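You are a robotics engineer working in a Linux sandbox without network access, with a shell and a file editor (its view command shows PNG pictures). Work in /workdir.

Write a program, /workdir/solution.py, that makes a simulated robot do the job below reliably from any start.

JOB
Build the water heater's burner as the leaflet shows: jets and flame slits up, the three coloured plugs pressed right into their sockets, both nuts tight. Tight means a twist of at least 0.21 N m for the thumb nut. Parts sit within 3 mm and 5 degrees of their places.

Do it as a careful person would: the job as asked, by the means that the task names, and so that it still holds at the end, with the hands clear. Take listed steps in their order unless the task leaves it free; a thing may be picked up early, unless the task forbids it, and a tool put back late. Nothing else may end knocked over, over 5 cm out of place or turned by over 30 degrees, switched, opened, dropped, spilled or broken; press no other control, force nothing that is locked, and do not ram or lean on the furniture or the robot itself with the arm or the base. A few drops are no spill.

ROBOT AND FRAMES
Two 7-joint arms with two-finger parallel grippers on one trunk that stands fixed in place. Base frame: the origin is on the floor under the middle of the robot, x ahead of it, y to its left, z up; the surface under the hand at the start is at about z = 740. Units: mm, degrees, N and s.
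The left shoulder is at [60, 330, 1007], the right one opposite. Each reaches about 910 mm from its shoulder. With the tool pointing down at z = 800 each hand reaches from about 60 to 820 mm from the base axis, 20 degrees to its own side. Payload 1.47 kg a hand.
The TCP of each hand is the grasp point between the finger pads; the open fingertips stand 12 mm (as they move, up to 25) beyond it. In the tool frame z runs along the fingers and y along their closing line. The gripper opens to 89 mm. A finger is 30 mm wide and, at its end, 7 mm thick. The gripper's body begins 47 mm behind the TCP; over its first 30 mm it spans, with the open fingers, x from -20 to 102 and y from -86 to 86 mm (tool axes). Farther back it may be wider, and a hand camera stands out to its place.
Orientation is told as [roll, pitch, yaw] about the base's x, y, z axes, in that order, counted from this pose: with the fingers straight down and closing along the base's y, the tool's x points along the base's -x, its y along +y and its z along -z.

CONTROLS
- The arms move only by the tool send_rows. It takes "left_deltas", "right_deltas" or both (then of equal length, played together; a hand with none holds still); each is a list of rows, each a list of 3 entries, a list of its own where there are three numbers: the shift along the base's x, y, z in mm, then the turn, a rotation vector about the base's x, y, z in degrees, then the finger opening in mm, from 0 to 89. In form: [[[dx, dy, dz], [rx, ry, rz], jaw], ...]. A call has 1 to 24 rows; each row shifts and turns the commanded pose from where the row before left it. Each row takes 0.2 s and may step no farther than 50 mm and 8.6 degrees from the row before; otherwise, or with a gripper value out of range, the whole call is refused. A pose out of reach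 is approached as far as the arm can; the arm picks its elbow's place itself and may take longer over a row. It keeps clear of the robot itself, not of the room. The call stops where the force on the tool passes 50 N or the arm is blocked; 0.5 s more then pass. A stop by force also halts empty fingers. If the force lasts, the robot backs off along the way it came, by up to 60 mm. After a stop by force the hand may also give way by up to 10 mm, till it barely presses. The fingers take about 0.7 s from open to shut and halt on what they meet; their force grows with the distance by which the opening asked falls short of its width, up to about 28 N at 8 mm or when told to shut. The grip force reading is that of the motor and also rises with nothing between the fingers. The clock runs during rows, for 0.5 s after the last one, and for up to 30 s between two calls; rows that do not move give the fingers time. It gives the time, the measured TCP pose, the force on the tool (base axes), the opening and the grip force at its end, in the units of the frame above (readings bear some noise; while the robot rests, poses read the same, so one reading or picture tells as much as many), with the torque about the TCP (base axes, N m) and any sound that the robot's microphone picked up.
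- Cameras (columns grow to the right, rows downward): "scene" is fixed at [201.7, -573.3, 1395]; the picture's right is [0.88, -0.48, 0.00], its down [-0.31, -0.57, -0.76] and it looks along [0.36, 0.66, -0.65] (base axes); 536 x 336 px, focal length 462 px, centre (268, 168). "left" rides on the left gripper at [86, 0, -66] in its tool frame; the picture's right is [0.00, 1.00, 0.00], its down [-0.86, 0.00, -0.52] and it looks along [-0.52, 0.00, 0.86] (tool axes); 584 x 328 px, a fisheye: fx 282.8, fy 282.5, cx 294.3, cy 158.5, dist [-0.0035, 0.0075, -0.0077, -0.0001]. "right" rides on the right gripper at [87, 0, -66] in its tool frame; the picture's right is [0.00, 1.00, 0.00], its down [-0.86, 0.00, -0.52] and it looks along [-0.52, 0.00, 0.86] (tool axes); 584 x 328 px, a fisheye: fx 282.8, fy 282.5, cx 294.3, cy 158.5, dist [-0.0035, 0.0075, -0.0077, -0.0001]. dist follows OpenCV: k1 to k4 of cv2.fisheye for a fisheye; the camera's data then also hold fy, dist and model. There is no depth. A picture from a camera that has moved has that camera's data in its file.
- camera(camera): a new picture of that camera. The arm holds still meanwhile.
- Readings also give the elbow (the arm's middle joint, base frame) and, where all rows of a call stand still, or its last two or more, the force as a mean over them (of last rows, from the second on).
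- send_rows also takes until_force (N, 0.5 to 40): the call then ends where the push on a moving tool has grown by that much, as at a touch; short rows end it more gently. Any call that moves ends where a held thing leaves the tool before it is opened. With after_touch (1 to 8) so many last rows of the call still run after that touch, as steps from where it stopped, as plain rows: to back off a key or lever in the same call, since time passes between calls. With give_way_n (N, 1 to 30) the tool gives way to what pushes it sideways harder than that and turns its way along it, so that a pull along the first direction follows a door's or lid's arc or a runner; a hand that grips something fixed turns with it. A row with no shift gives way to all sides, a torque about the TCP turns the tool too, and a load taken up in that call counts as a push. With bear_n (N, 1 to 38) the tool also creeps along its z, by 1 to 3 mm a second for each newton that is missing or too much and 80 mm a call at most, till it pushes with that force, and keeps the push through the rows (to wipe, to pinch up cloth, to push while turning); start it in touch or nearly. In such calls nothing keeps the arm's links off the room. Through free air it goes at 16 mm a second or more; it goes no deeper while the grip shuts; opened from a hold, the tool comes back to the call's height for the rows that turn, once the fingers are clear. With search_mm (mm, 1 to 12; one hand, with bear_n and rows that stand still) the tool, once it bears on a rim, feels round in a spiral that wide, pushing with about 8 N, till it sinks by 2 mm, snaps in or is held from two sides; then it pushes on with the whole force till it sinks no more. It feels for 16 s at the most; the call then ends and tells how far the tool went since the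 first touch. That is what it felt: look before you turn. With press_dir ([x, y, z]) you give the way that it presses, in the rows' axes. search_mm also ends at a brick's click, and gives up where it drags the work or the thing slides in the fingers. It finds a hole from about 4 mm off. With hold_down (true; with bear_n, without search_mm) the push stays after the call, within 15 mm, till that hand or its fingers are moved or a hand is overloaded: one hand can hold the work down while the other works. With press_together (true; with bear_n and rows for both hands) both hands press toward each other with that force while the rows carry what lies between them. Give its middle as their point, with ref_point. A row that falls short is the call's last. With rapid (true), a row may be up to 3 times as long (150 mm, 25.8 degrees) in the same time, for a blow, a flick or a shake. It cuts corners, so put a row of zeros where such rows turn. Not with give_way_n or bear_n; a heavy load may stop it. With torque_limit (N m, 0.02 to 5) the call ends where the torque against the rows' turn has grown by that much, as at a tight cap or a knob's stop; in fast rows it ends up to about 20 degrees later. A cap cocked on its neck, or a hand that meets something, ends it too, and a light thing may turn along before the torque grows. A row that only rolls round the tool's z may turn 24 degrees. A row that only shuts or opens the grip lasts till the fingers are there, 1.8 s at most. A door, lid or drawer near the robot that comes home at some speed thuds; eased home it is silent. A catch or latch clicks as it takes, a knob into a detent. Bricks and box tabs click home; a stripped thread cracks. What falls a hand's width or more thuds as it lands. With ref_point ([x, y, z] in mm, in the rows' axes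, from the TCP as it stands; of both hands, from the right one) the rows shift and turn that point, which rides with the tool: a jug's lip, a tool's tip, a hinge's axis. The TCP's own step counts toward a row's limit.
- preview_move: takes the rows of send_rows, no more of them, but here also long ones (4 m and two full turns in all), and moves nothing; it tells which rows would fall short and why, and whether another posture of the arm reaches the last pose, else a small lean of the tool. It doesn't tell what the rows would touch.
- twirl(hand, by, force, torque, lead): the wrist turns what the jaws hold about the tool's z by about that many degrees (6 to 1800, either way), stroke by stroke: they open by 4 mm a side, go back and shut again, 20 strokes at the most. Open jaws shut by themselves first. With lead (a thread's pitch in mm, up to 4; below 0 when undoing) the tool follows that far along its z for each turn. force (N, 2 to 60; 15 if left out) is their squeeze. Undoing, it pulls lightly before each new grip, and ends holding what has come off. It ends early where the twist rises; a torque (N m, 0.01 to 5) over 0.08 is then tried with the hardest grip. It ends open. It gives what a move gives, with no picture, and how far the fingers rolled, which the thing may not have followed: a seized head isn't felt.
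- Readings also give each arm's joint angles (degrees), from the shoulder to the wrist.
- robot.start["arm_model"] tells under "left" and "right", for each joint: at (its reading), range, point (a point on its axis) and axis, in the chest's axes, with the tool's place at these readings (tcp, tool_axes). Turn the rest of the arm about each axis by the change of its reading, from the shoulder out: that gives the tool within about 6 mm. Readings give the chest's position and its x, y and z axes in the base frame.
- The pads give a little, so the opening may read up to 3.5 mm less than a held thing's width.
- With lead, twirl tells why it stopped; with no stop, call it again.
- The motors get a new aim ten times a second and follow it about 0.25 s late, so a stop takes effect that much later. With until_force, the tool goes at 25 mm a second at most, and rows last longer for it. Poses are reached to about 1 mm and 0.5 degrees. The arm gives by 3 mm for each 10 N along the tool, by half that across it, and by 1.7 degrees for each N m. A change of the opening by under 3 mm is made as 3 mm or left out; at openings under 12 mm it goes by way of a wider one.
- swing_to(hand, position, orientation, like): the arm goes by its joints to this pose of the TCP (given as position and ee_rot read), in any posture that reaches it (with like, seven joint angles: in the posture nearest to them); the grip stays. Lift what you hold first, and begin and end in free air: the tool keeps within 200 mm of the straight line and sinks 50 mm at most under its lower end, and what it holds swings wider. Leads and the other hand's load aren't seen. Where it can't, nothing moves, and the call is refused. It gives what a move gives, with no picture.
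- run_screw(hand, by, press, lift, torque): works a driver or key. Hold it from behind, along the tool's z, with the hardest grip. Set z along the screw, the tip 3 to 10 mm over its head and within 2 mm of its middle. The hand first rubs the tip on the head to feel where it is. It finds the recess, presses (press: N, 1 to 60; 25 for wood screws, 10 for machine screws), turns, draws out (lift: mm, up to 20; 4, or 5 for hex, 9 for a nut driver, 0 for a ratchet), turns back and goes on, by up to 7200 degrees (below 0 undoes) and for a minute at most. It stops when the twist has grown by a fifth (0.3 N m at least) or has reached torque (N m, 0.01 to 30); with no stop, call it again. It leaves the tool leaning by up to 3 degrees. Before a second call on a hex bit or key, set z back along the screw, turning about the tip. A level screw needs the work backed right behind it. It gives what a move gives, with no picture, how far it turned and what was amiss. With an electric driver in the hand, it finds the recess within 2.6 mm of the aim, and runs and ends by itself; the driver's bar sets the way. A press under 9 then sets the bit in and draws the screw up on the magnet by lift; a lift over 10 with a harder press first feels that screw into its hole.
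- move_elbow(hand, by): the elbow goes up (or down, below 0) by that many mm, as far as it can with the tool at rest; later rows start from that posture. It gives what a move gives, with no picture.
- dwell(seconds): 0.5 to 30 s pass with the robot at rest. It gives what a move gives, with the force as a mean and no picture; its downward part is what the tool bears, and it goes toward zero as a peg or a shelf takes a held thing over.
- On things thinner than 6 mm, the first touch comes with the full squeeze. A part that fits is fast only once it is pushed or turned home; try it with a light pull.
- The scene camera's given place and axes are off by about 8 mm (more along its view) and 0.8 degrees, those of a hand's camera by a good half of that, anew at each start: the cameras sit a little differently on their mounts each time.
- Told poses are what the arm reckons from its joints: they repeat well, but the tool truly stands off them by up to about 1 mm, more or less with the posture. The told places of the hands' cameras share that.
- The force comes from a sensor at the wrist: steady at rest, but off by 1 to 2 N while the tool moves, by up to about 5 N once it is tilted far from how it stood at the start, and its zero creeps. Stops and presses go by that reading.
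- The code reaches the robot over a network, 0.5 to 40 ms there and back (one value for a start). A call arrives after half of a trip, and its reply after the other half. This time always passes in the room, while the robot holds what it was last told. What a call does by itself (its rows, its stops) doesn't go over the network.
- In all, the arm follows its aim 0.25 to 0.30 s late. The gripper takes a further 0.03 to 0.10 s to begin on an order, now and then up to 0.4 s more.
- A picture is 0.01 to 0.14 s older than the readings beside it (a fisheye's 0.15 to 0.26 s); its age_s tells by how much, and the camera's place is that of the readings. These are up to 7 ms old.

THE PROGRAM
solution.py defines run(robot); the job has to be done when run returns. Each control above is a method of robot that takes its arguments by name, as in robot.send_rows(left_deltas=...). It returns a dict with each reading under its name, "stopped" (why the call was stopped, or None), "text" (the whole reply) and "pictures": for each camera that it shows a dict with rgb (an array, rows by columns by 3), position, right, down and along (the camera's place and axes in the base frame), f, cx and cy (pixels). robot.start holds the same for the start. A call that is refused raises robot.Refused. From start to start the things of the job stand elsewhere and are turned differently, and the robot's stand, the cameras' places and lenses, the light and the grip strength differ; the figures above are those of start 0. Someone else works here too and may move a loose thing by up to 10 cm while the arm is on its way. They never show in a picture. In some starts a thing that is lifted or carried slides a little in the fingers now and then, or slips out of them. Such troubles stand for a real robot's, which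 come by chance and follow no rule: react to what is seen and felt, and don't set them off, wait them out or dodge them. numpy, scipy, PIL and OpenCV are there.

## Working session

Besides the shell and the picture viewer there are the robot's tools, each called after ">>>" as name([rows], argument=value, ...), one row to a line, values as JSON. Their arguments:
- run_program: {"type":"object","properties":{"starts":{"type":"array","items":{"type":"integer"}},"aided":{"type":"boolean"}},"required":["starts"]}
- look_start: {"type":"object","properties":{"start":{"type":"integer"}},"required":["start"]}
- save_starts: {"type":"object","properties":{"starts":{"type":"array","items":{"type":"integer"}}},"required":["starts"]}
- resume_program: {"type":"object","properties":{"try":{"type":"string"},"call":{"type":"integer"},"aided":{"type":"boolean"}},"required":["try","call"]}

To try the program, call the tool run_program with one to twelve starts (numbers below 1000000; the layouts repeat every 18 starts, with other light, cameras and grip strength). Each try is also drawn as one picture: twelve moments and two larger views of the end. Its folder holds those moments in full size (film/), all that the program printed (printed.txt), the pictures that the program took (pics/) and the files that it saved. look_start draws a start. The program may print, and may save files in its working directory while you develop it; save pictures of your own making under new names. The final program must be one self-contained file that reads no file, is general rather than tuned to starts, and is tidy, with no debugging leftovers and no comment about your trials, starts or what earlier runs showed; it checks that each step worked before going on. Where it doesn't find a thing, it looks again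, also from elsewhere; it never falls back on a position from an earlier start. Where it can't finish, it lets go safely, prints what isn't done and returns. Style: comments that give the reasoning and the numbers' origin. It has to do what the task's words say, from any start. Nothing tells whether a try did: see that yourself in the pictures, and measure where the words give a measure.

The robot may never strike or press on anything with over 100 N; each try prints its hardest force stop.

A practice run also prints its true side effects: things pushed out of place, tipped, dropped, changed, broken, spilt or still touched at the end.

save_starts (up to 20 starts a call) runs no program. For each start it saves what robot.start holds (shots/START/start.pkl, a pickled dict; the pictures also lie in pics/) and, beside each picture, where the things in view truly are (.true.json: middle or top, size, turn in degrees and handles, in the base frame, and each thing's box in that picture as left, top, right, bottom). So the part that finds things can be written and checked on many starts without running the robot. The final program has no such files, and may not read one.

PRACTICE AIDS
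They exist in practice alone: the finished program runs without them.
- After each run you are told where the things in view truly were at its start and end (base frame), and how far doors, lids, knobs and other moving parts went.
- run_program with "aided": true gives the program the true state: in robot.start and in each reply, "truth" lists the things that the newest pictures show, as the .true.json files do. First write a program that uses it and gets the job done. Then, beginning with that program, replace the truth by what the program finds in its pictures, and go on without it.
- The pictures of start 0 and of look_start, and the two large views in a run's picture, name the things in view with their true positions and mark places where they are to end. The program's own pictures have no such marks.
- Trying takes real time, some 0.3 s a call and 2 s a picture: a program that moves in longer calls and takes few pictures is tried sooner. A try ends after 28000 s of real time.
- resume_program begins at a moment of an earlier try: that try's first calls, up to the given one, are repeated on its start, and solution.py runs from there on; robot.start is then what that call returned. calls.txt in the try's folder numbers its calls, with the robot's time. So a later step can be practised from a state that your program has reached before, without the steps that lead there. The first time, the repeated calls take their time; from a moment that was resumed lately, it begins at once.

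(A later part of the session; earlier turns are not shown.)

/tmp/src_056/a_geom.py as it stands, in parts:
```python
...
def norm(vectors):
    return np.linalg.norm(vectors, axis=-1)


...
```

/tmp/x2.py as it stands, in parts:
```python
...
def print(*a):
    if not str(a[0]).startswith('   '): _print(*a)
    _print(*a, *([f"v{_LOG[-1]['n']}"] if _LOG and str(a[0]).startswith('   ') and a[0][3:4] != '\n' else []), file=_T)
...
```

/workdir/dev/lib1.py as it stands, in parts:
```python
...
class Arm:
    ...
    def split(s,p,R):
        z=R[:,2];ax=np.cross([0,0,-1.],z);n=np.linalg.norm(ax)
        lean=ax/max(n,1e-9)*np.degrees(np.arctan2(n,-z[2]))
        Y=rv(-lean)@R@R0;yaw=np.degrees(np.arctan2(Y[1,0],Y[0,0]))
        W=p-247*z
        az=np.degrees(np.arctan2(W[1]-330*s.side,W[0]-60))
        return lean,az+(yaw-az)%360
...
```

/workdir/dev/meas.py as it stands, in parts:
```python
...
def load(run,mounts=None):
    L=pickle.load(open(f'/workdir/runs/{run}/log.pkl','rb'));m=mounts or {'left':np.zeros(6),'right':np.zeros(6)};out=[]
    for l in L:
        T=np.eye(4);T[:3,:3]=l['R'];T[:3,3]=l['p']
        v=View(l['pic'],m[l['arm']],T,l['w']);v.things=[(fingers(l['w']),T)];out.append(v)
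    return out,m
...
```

View /workdir/runs/056_start3043/film.png

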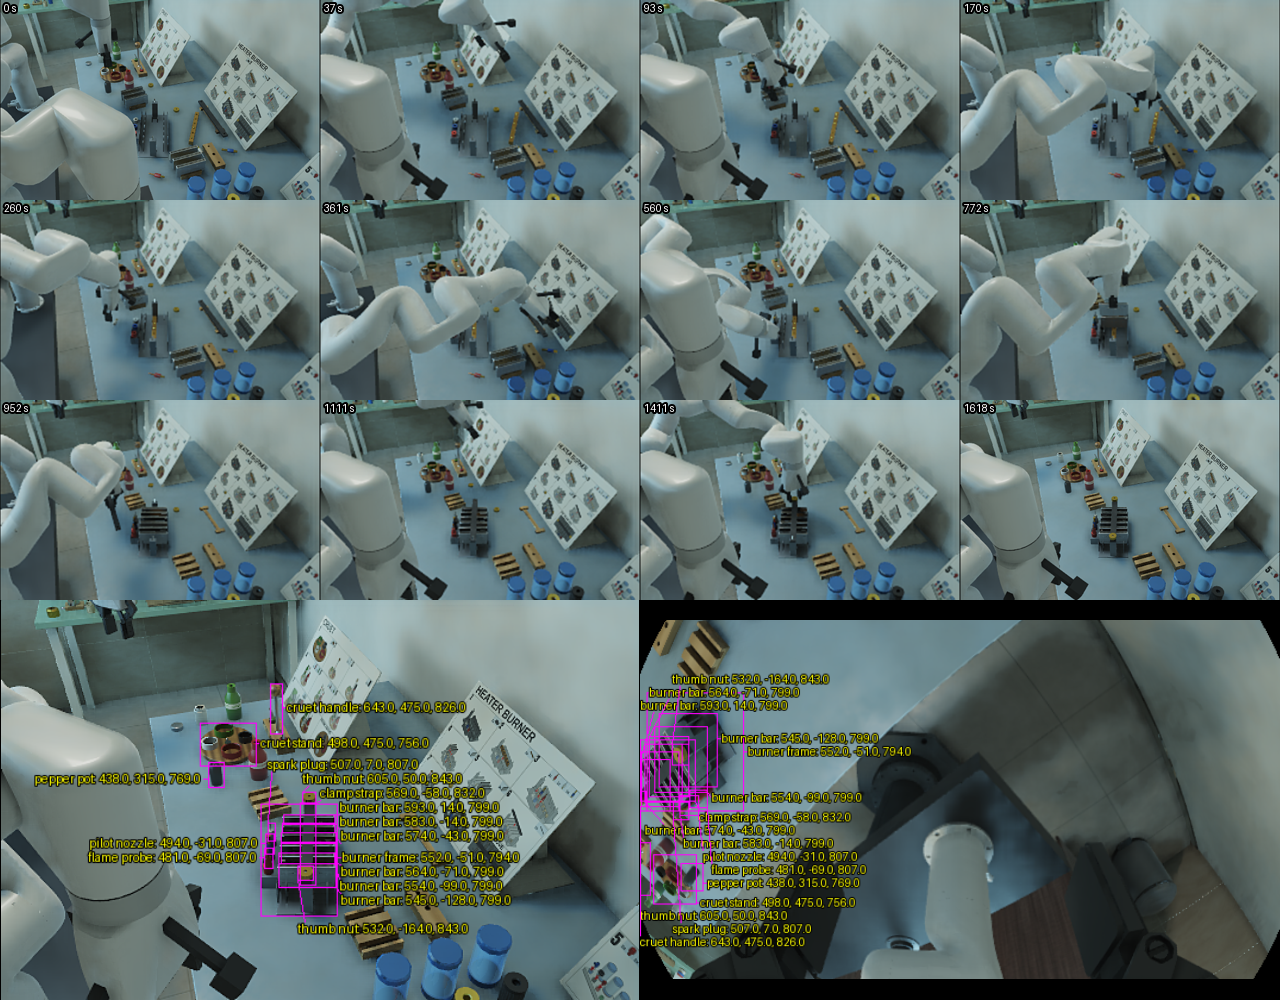

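View /workdir/runs/056_start3040/film.png

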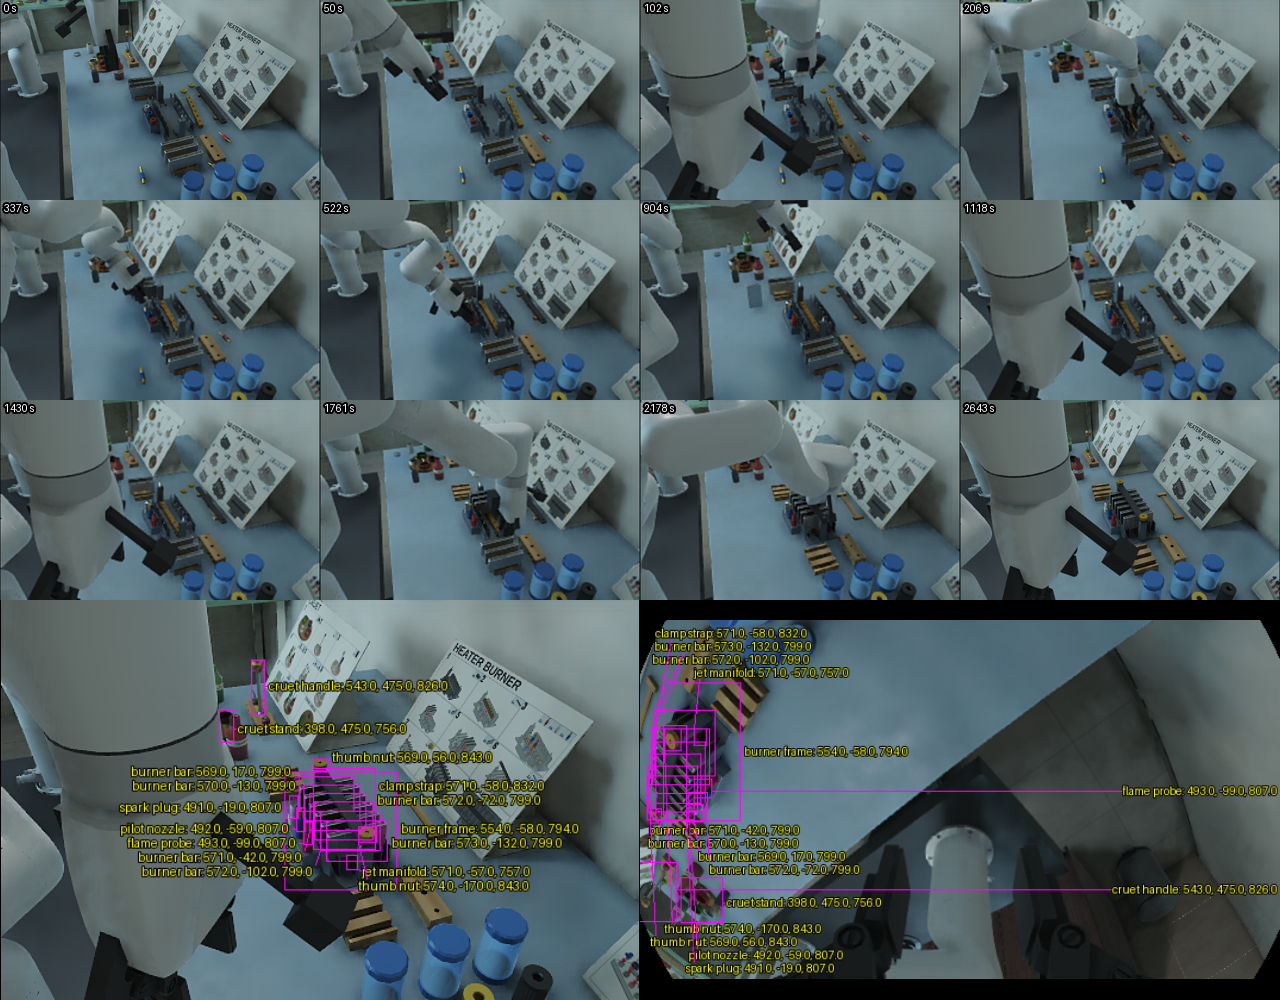

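```bash
cd /workdir && md5sum solution.py && ls runs/056_start3043 runs/056_start3043/film && grep -n twirl runs/056_start3043/calls.txt | cut -c1-400; sed -n 1,5p runs/056_start3043/calls.txt | cut -c1-300; ls runs/056_start3043/pics | wc -l
```

```text
7825fb37a3f86698f38c89e8cd4b017c  solution.py
runs/056_start3043:
calls.txt
film
film.png
pics
printed.txt
solution.py

runs/056_start3043/film:
00_0s.png
01_37s.png
02_93s.png
03_170s.png
04_260s.png
05_361s.png
06_560s.png
07_772s.png
08_952s.png
09_1111s.png
10_1411s.png
11_1618s.png
809:809 1316.1 s twirl
810:810 1376.5 s twirl
811:811 1411.0 s twirl
841:841 1513.3 s twirl
842:842 1573.4 s twirl
843:843 1608.4 s twirl
1 1.0 s send_rows
2 6.4 s send_rows
3 8.6 s send_rows
4 9.3 s send_rows
5 13.9 s send_rows
288
```

```bash
cd /workdir && cat dev/picof.py dev/mont.py; ls runs/056_start3040/pics | tail -5; cat runs/056_start3040/printed.txt | cut -c1-200; for r in runs/056_start30*; do echo $r $(grep -c twirl $r/calls.txt) $(grep camera $r/calls.txt | wc -l) $(ls $r/pics/*.png | wc -l); done
```

```text
import sys,glob,os
run=sys.argv[1]
calls=[int(l.split()[0]) for l in open(run+'/calls.txt') if l.split()[3]=='camera']
pics=sorted((p for p in glob.glob(run+'/pics/*.png') if not os.path.basename(p).startswith('000')),key=lambda p:int(os.path.basename(p).split('_')[0]))
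m=dict(zip(calls,pics))
print(' '.join(m[int(n)] for n in sys.argv[2:]))
import sys
from PIL import Image, ImageDraw
out=sys.argv[1];cols=int(sys.argv[2]);sc=float(sys.argv[3]);fs=sys.argv[4:]
ims=[Image.open(f).convert('RGB') for f in fs]
w=int(max(i.size[0] for i in ims)*sc);h=int(max(i.size[1] for i in ims)*sc)
M=Image.new('RGB',(w*cols,h*((len(ims)+cols-1)//cols)))
for k,i in enumerate(ims):
    j=i.resize((int(i.size[0]*sc),int(i.size[1]*sc)),Image.LANCZOS)
    ImageDraw.Draw(j).text((3,3),'/'.join(fs[k].split('/')[-3:]).replace('pics/',''),fill=(255,255,0))
    M.paste(j,((k%cols)*w,(k//cols)*h))
M.save(out)
991_left.png
995_left.json
995_left.png
999_left.json
999_left.png
bar 1: the hand was stopped on its way (stopped in row 5 (left hand): the held thing left the tool; the commanded pose is now the measured one)
bar 1: there is no free way for the hand
bar 1: the part is not to be seen
bar 1: the part is not to be seen
bar 6: the part did not come up (stopped in row 10 (right hand): the held thing left the tool; the commanded pose is now the measured one)
The burner is built.
runs/056_start3035 6 141 144
runs/056_start3036 6 113 116
runs/056_start3037 6 121 124
runs/056_start3038 6 105 108
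runs/056_start3039 6 162 165
runs/056_start3040 6 292 295
runs/056_start3041 6 121 124
runs/056_start3042 6 198 201
runs/056_start3043 6 141 144
runs/056_start3044 6 133 136
```

```bash
cd /workdir && cat > /tmp/chk.py <<'E'
import json,glob,os,numpy as np
from PIL import Image,ImageDraw
strap={3035:(741,-50),3036:(739,72),3037:(743,-5),3038:(741,2),3039:(740,37),3040:(758,-30),3041:(729,-88),3042:(791,0),3043:(841,-50),3044:(792,-39)}
cen={3035:(463,-24),3036:(572,50),3037:(588,-43),3038:(572,-51),3039:(573,49),3040:(571,-58),3041:(521,-114),3042:(476,-17),3043:(569,-58),3044:(486,-114)}
out=[]
for s in strap:
    P=sorted((p for p in glob.glob(f'runs/056_start{s}/pics/*.json') if not os.path.basename(p).startswith('000')),key=lambda p:int(os.path.basename(p).split('_')[0]))
    C=[json.load(open(p)) for p in P]
    tw=min(int(l.split()[0]) for l in open(f'runs/056_start{s}/calls.txt') if 'twirl' in l)
    row=[]
    for p,c in zip(P,C):
        n=int(os.path.basename(p).split('_')[0])
        if n>tw: break
        pos=np.array(c['position']);al=np.array(c['along'])
        d=np.r_[cen[s],825]-pos
        ds=np.r_[strap[s],756]-pos
        row.append((n,round(np.linalg.norm(d)),round(np.degrees(np.arccos(d@al/np.linalg.norm(d)))),round(np.linalg.norm(ds)),p))
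    # last picture close over the strap's stand, then the last one close over the burner before it
    k=max(i for i,r in enumerate(row) if r[3]<190 and r[3]<r[1])
    j=max(i for i,r in enumerate(row[:k]) if r[1]<260 and r[2]<35 and r[1]<r[3]-20)
    print(s,row[j][:4]);out.append(row[j][4].replace('.json','.png'))
open('/tmp/chk.txt','w').write(' '.join(out))
E
python3 /tmp/chk.py && python3 dev/mont.py /tmp/bars056.png 3 0.9 $(cat /tmp/chk.txt)
```

```text
3035 (772, 173, 26, 270)
3036 (711, 176, 25, 238)/tmp/chk.py:17: RuntimeWarning: invalid value encountered in arccos
  row.append((n,round(np.linalg.norm(d)),round(np.degrees(np.arccos(d@al/np.linalg.norm(d)))),round(np.linalg.norm(ds)),p))
Traceback (most recent call last):
  File "/tmp/chk.py", line 17, in <module>
    row.append((n,round(np.linalg.norm(d)),round(np.degrees(np.arccos(d@al/np.linalg.norm(d)))),round(np.linalg.norm(ds)),p))
                                           ~~~~~^^^^^^^^^^^^^^^^^^^^^^^^^^^^^^^^^^^^^^^^^^^^^^^
ValueError: cannot convert float NaN to integer
```

```bash
cd /workdir && sed -i 's/np.arccos(d@al\/np.linalg.norm(d))/np.arccos(np.clip(d@al\/np.linalg.norm(d),-1,1))/' /tmp/chk.py && python3 /tmp/chk.py && python3 dev/mont.py /tmp/bars056.png 3 0.9 $(cat /tmp/chk.txt)
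```

```text
3035 (772, 173, 26, 270)
3036 (711, 176, 25, 238)
3037 (644, 173, 26, 235)
3038 (568, 172, 25, 250)
3039 (720, 178, 25, 231)Traceback (most recent call last):
  File "/tmp/chk.py", line 19, in <module>
    k=max(i for i,r in enumerate(row) if r[3]<190 and r[3]<r[1])
ValueError: max() iterable argument is empty
```

```bash
cd /workdir && sed -i 's/if r\[3\]<190 and r\[3\]<r\[1\]/if r[3]<260 and r[3]<r[1]+15 and r[2]>35/' /tmp/chk.py && python3 /tmp/chk.py && python3 dev/mont.py /tmp/bars056.png 3 0.9 $(cat /tmp/chk.txt)
```

```text
3035 (772, 173, 26, 270)
3036 (711, 176, 25, 238)
3037 (644, 173, 26, 235)
3038 (568, 172, 25, 250)
3039 (720, 178, 25, 231)
3040 (1209, 225, 11, 409)
3041 (826, 174, 26, 261)
3042 (894, 194, 10, 488)
3043 (750, 190, 10, 398)
3044 (633, 172, 26, 452)
```

View /tmp/bars056.png

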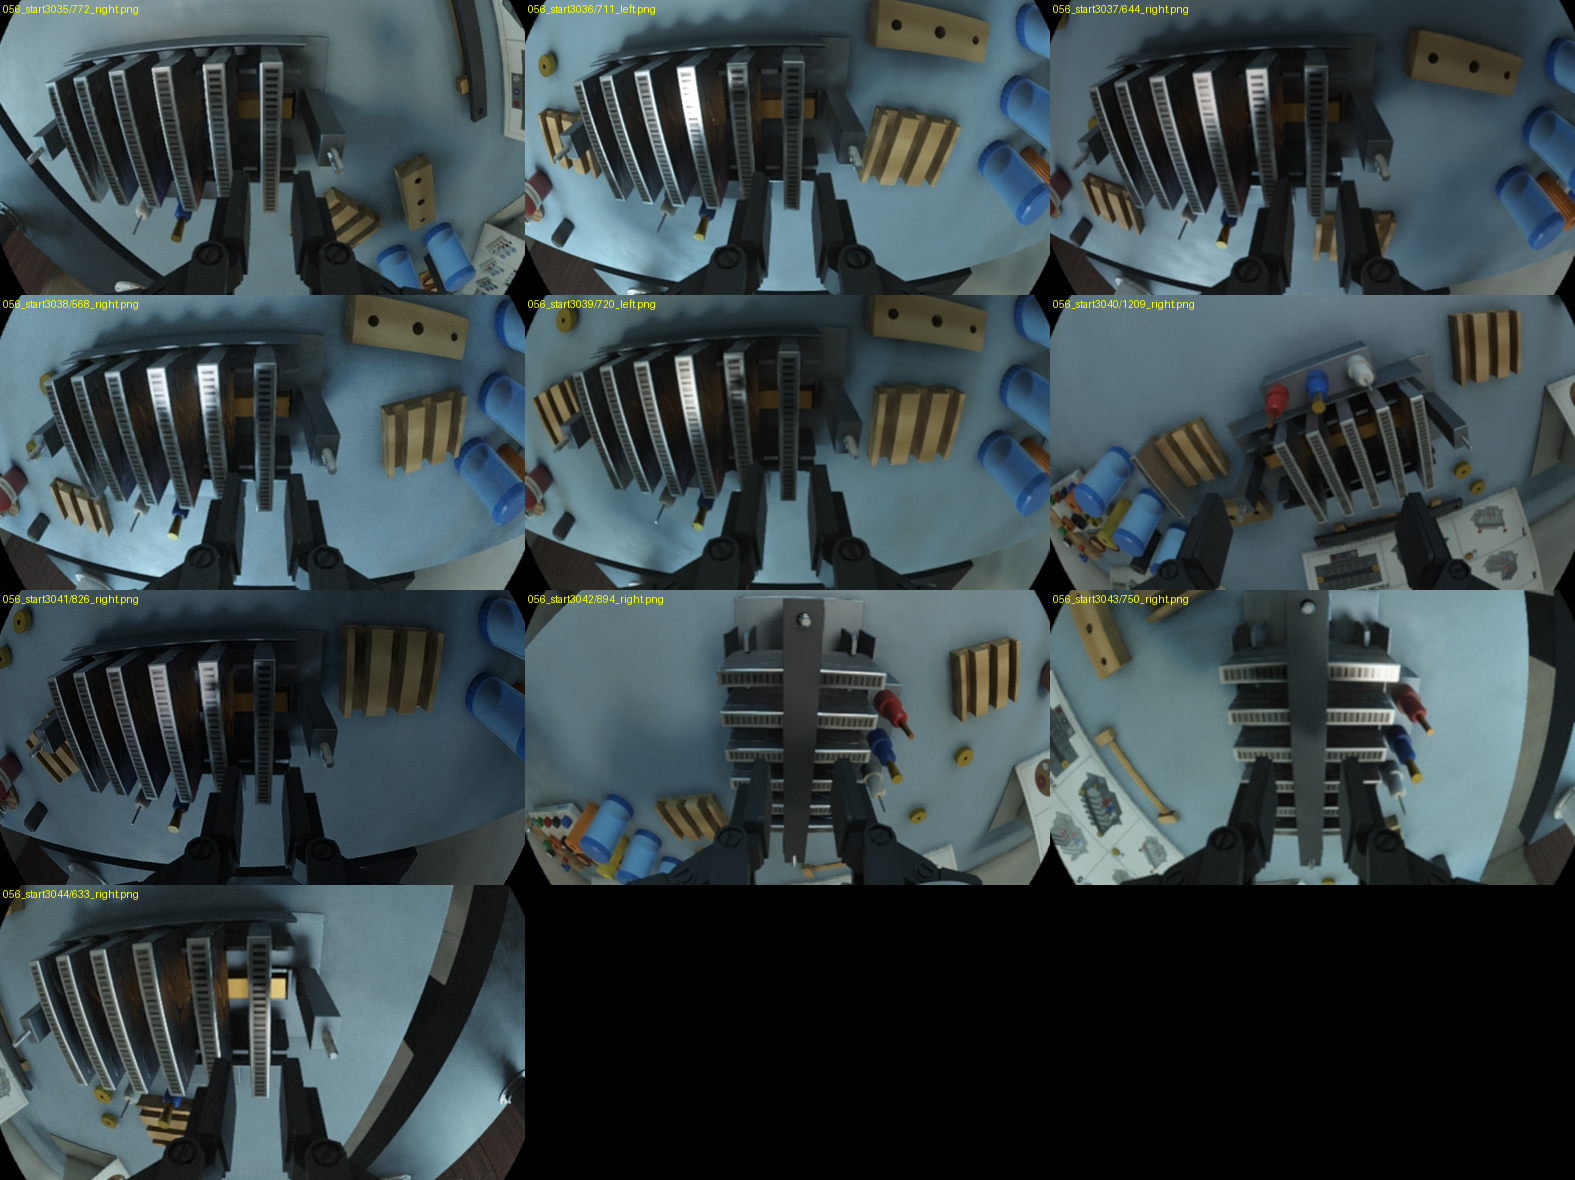

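```bash
cd /workdir && ls runs/056_start3040/pics/*.png | sed 's/.*\///' | sort -n | tail -32 | tr '\n' ' '; echo; ls runs/056_start3043/pics/*.png | sed 's/.*\///' | sort -n | sed -n 24,75p | tr '\n' ' '
cat > /tmp/meas056.py <<'E'
import numpy as np
# frame (x,y,yaw); manifold; bars; strap; nuts; plugs (pilot, spark, probe)
D={3035:((456,-40,-28),(463,-25),[(451,-17),(424,-4),(397,10),(477,-32),(503,-46),(530,-60)],(463,-24),[(364,28),(564,-77)],[(427,-94),(392,-76),(462,-113)]),
3036:((555,50,-90),(572,50),[(572,-25),(572,5),(572,35),(572,125),(572,95),(572,66)],(572,50),[(572,-63),(572,163)],[(493,50),(493,90),(493,10)]),
3037:((570,-44,-87),(587,-43),[(590,-88),(586,-28),(583,32),(585,2),(588,-58),(592,-118)],(588,-43),[(594,-156),(581,70)],[(509,-47),(507,-7),(511,-87)]),
3038:((554,-51,-90),(572,-51),[(572,-36),(572,-6),(572,24),(572,-66),(572,-96),(572,-126)],(572,-51),[(572,-164),(572,62)],[(493,-51),(493,-11),(493,-91)]),
3039:((555,50,-90),(572,50),[(572,-25),(572,5),(573,35),(573,125),(573,95),(572,65)],(573,49),[(572,-63),(573,163)],[(494,50),(494,90),(493,10)]),
3040:((554,-58,-89),(571,-57),[(571,-42),(570,-13),(569,17),(572,-72),(572,-102),(573,-132)],(571,-58),[(574,-170),(569,56)],[(492,-59),(491,-19),(493,-99)]),
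3041:((503,-113,-95),(521,-114),[(523,-99),(525,-70),(527,-40),(519,-129),(516,-159),(514,-189)],(521,-114),[(511,-227),(531,-2)],[(442,-107),(446,-67),(439,-147)]),
3042:((481,0,163),(476,-18),[(404,5),(462,-13),(519,-31),(547,-39),(490,-22),(433,-4)],(476,-17),[(368,16),(584,-50)],[(499,58),(537,46),(461,70)]),
3043:((552,-51,-109),None,[(574,-43),(583,-14),(593,14),(564,-71),(554,-99),(545,-128)],(569,-58),[(532,-164),(605,50)],[(494,-31),(507,7),(481,-69)]),
3044:((484,-96,-173),(486,-113),[(501,-111),(531,-107),(561,-104),(472,-115),(442,-119),(412,-123)],(486,-114),[(374,-128),(598,-99)],[(476,-35),(516,-30),(437,-40)])}
for s,(f,m,b,st,n,p) in D.items():
    a=np.radians(f[2]);R=np.array([[np.cos(a),np.sin(a)],[-np.sin(a),np.cos(a)]])
    L=lambda q:(np.atleast_2d(q)-np.array(f[:2]))@R.T-[0,17.7]
    srt=lambda q:q[np.argsort(q[:,0])]
    e=[np.linalg.norm(srt(L(b))-[(x,0) for x in(-75,-45,-15,15,45,75)],axis=1).max(),np.linalg.norm(L(st)),np.linalg.norm(srt(L(n))-[(-112.8,0),(112.8,0)],axis=1).max(),np.linalg.norm(L(p)-[(0,-79),(-40,-79),(40,-79)],axis=1).max()]
    print(s,'manifold',m and round(float(np.linalg.norm(L(m))),1),'bars/strap/nuts/plugs',np.round(e,1))
E
echo; python3 /tmp/meas056.py
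```

```text
1215_right.png 1218_right.png 1221_right.png 1225_right.png 1231_right.png 1234_right.png 1240_right.png 1244_right.png 1248_right.png 1261_right.png 1264_right.png 1267_right.png 1270_right.png 1276_right.png 1280_right.png 1284_right.png 1299_right.png 1302_right.png 1306_left.png 1309_left.png 1315_left.png 1320_left.png 1324_left.png 1339_left.png 1342_left.png 1348_left.png 1352_left.png 1364_right.png 1367_right.png 1373_right.png 1377_right.png 1381_right.png 
086_left.png 092_right.png 096_right.png 100_right.png 108_right.png 111_right.png 118_right.png 122_right.png 127_right.png 139_right.png 142_right.png 146_right.png 149_right.png 155_right.png 160_right.png 175_left.png 178_left.png 185_left.png 190_left.png 195_left.png 231_right.png 234_right.png 240_right.png 246_right.png 250_right.png 287_right.png 290_right.png 297_right.png 301_right.png 314_left.png 317_left.png 323_left.png 329_left.png 333_left.png 393_left.png 396_left.png 402_left.png 406_left.png 411_left.png 425_left.png 428_left.png 431_left.png 434_left.png 441_left.png 445_left.png 449_left.png 468_left.png 471_left.png 474_left.png 477_left.png 483_left.png 487_left.png 
3035 manifold 1.5 bars/strap/nuts/plugs [1.4 1.4 0.9 0.7]
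3036 manifold 0.7 bars/strap/nuts/plugs [1.2 0.7 0.7 0.7]
3037 manifold 0.7 bars/strap/nuts/plugs [0.9 0.3 0.9 0.4]
3038 manifold 0.3 bars/strap/nuts/plugs [0.3 0.3 0.4 0.3]
3039 manifold 0.7 bars/strap/nuts/plugs [0.7 1.  0.7 0.7]
3040 manifold 1.0 bars/strap/nuts/plugs [1.4 0.8 1.2 1. ]
3041 manifold 0.7 bars/strap/nuts/plugs [1.2 0.7 0.6 1. ]
3042 manifold 1.1 bars/strap/nuts/plugs [0.9 0.2 0.3 0.9]
3043 manifold None bars/strap/nuts/plugs [0.8 1.3 0.6 0.2]
3044 manifold 0.6 bars/strap/nuts/plugs [1.1 0.5 0.8 0.6]
```

```bash
cd /workdir && python3 dev/mont.py /tmp/last056.png 2 1.3 runs/056_start3040/pics/1302_right.png runs/056_start3040/pics/1339_left.png runs/056_start3043/pics/195_left.png runs/056_start3043/pics/178_left.png runs/056_start3043/pics/449_left.png runs/056_start3043/pics/441_left.png; md5sum solution.py runs/056_start3040/solution.py
```

```text
7825fb37a3f86698f38c89e8cd4b017c  solution.py
7825fb37a3f86698f38c89e8cd4b017c  runs/056_start3040/solution.py
```

View /tmp/last056.png

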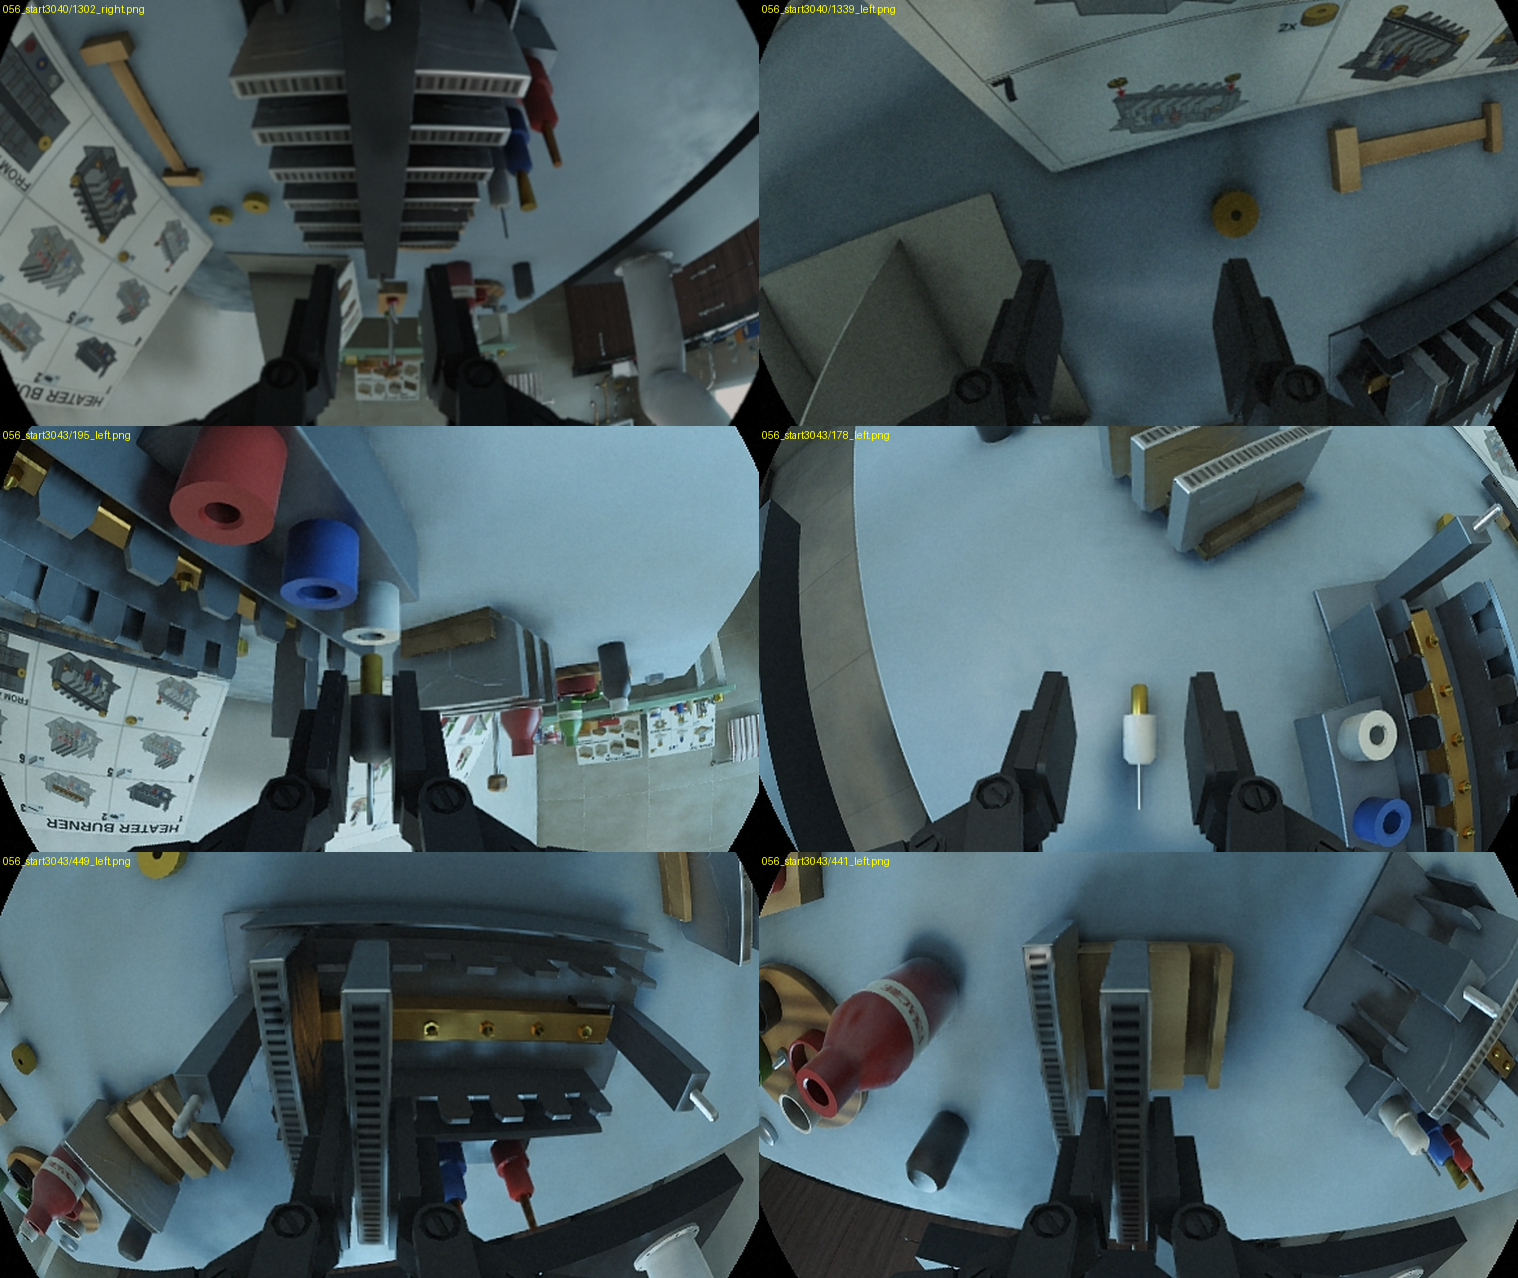

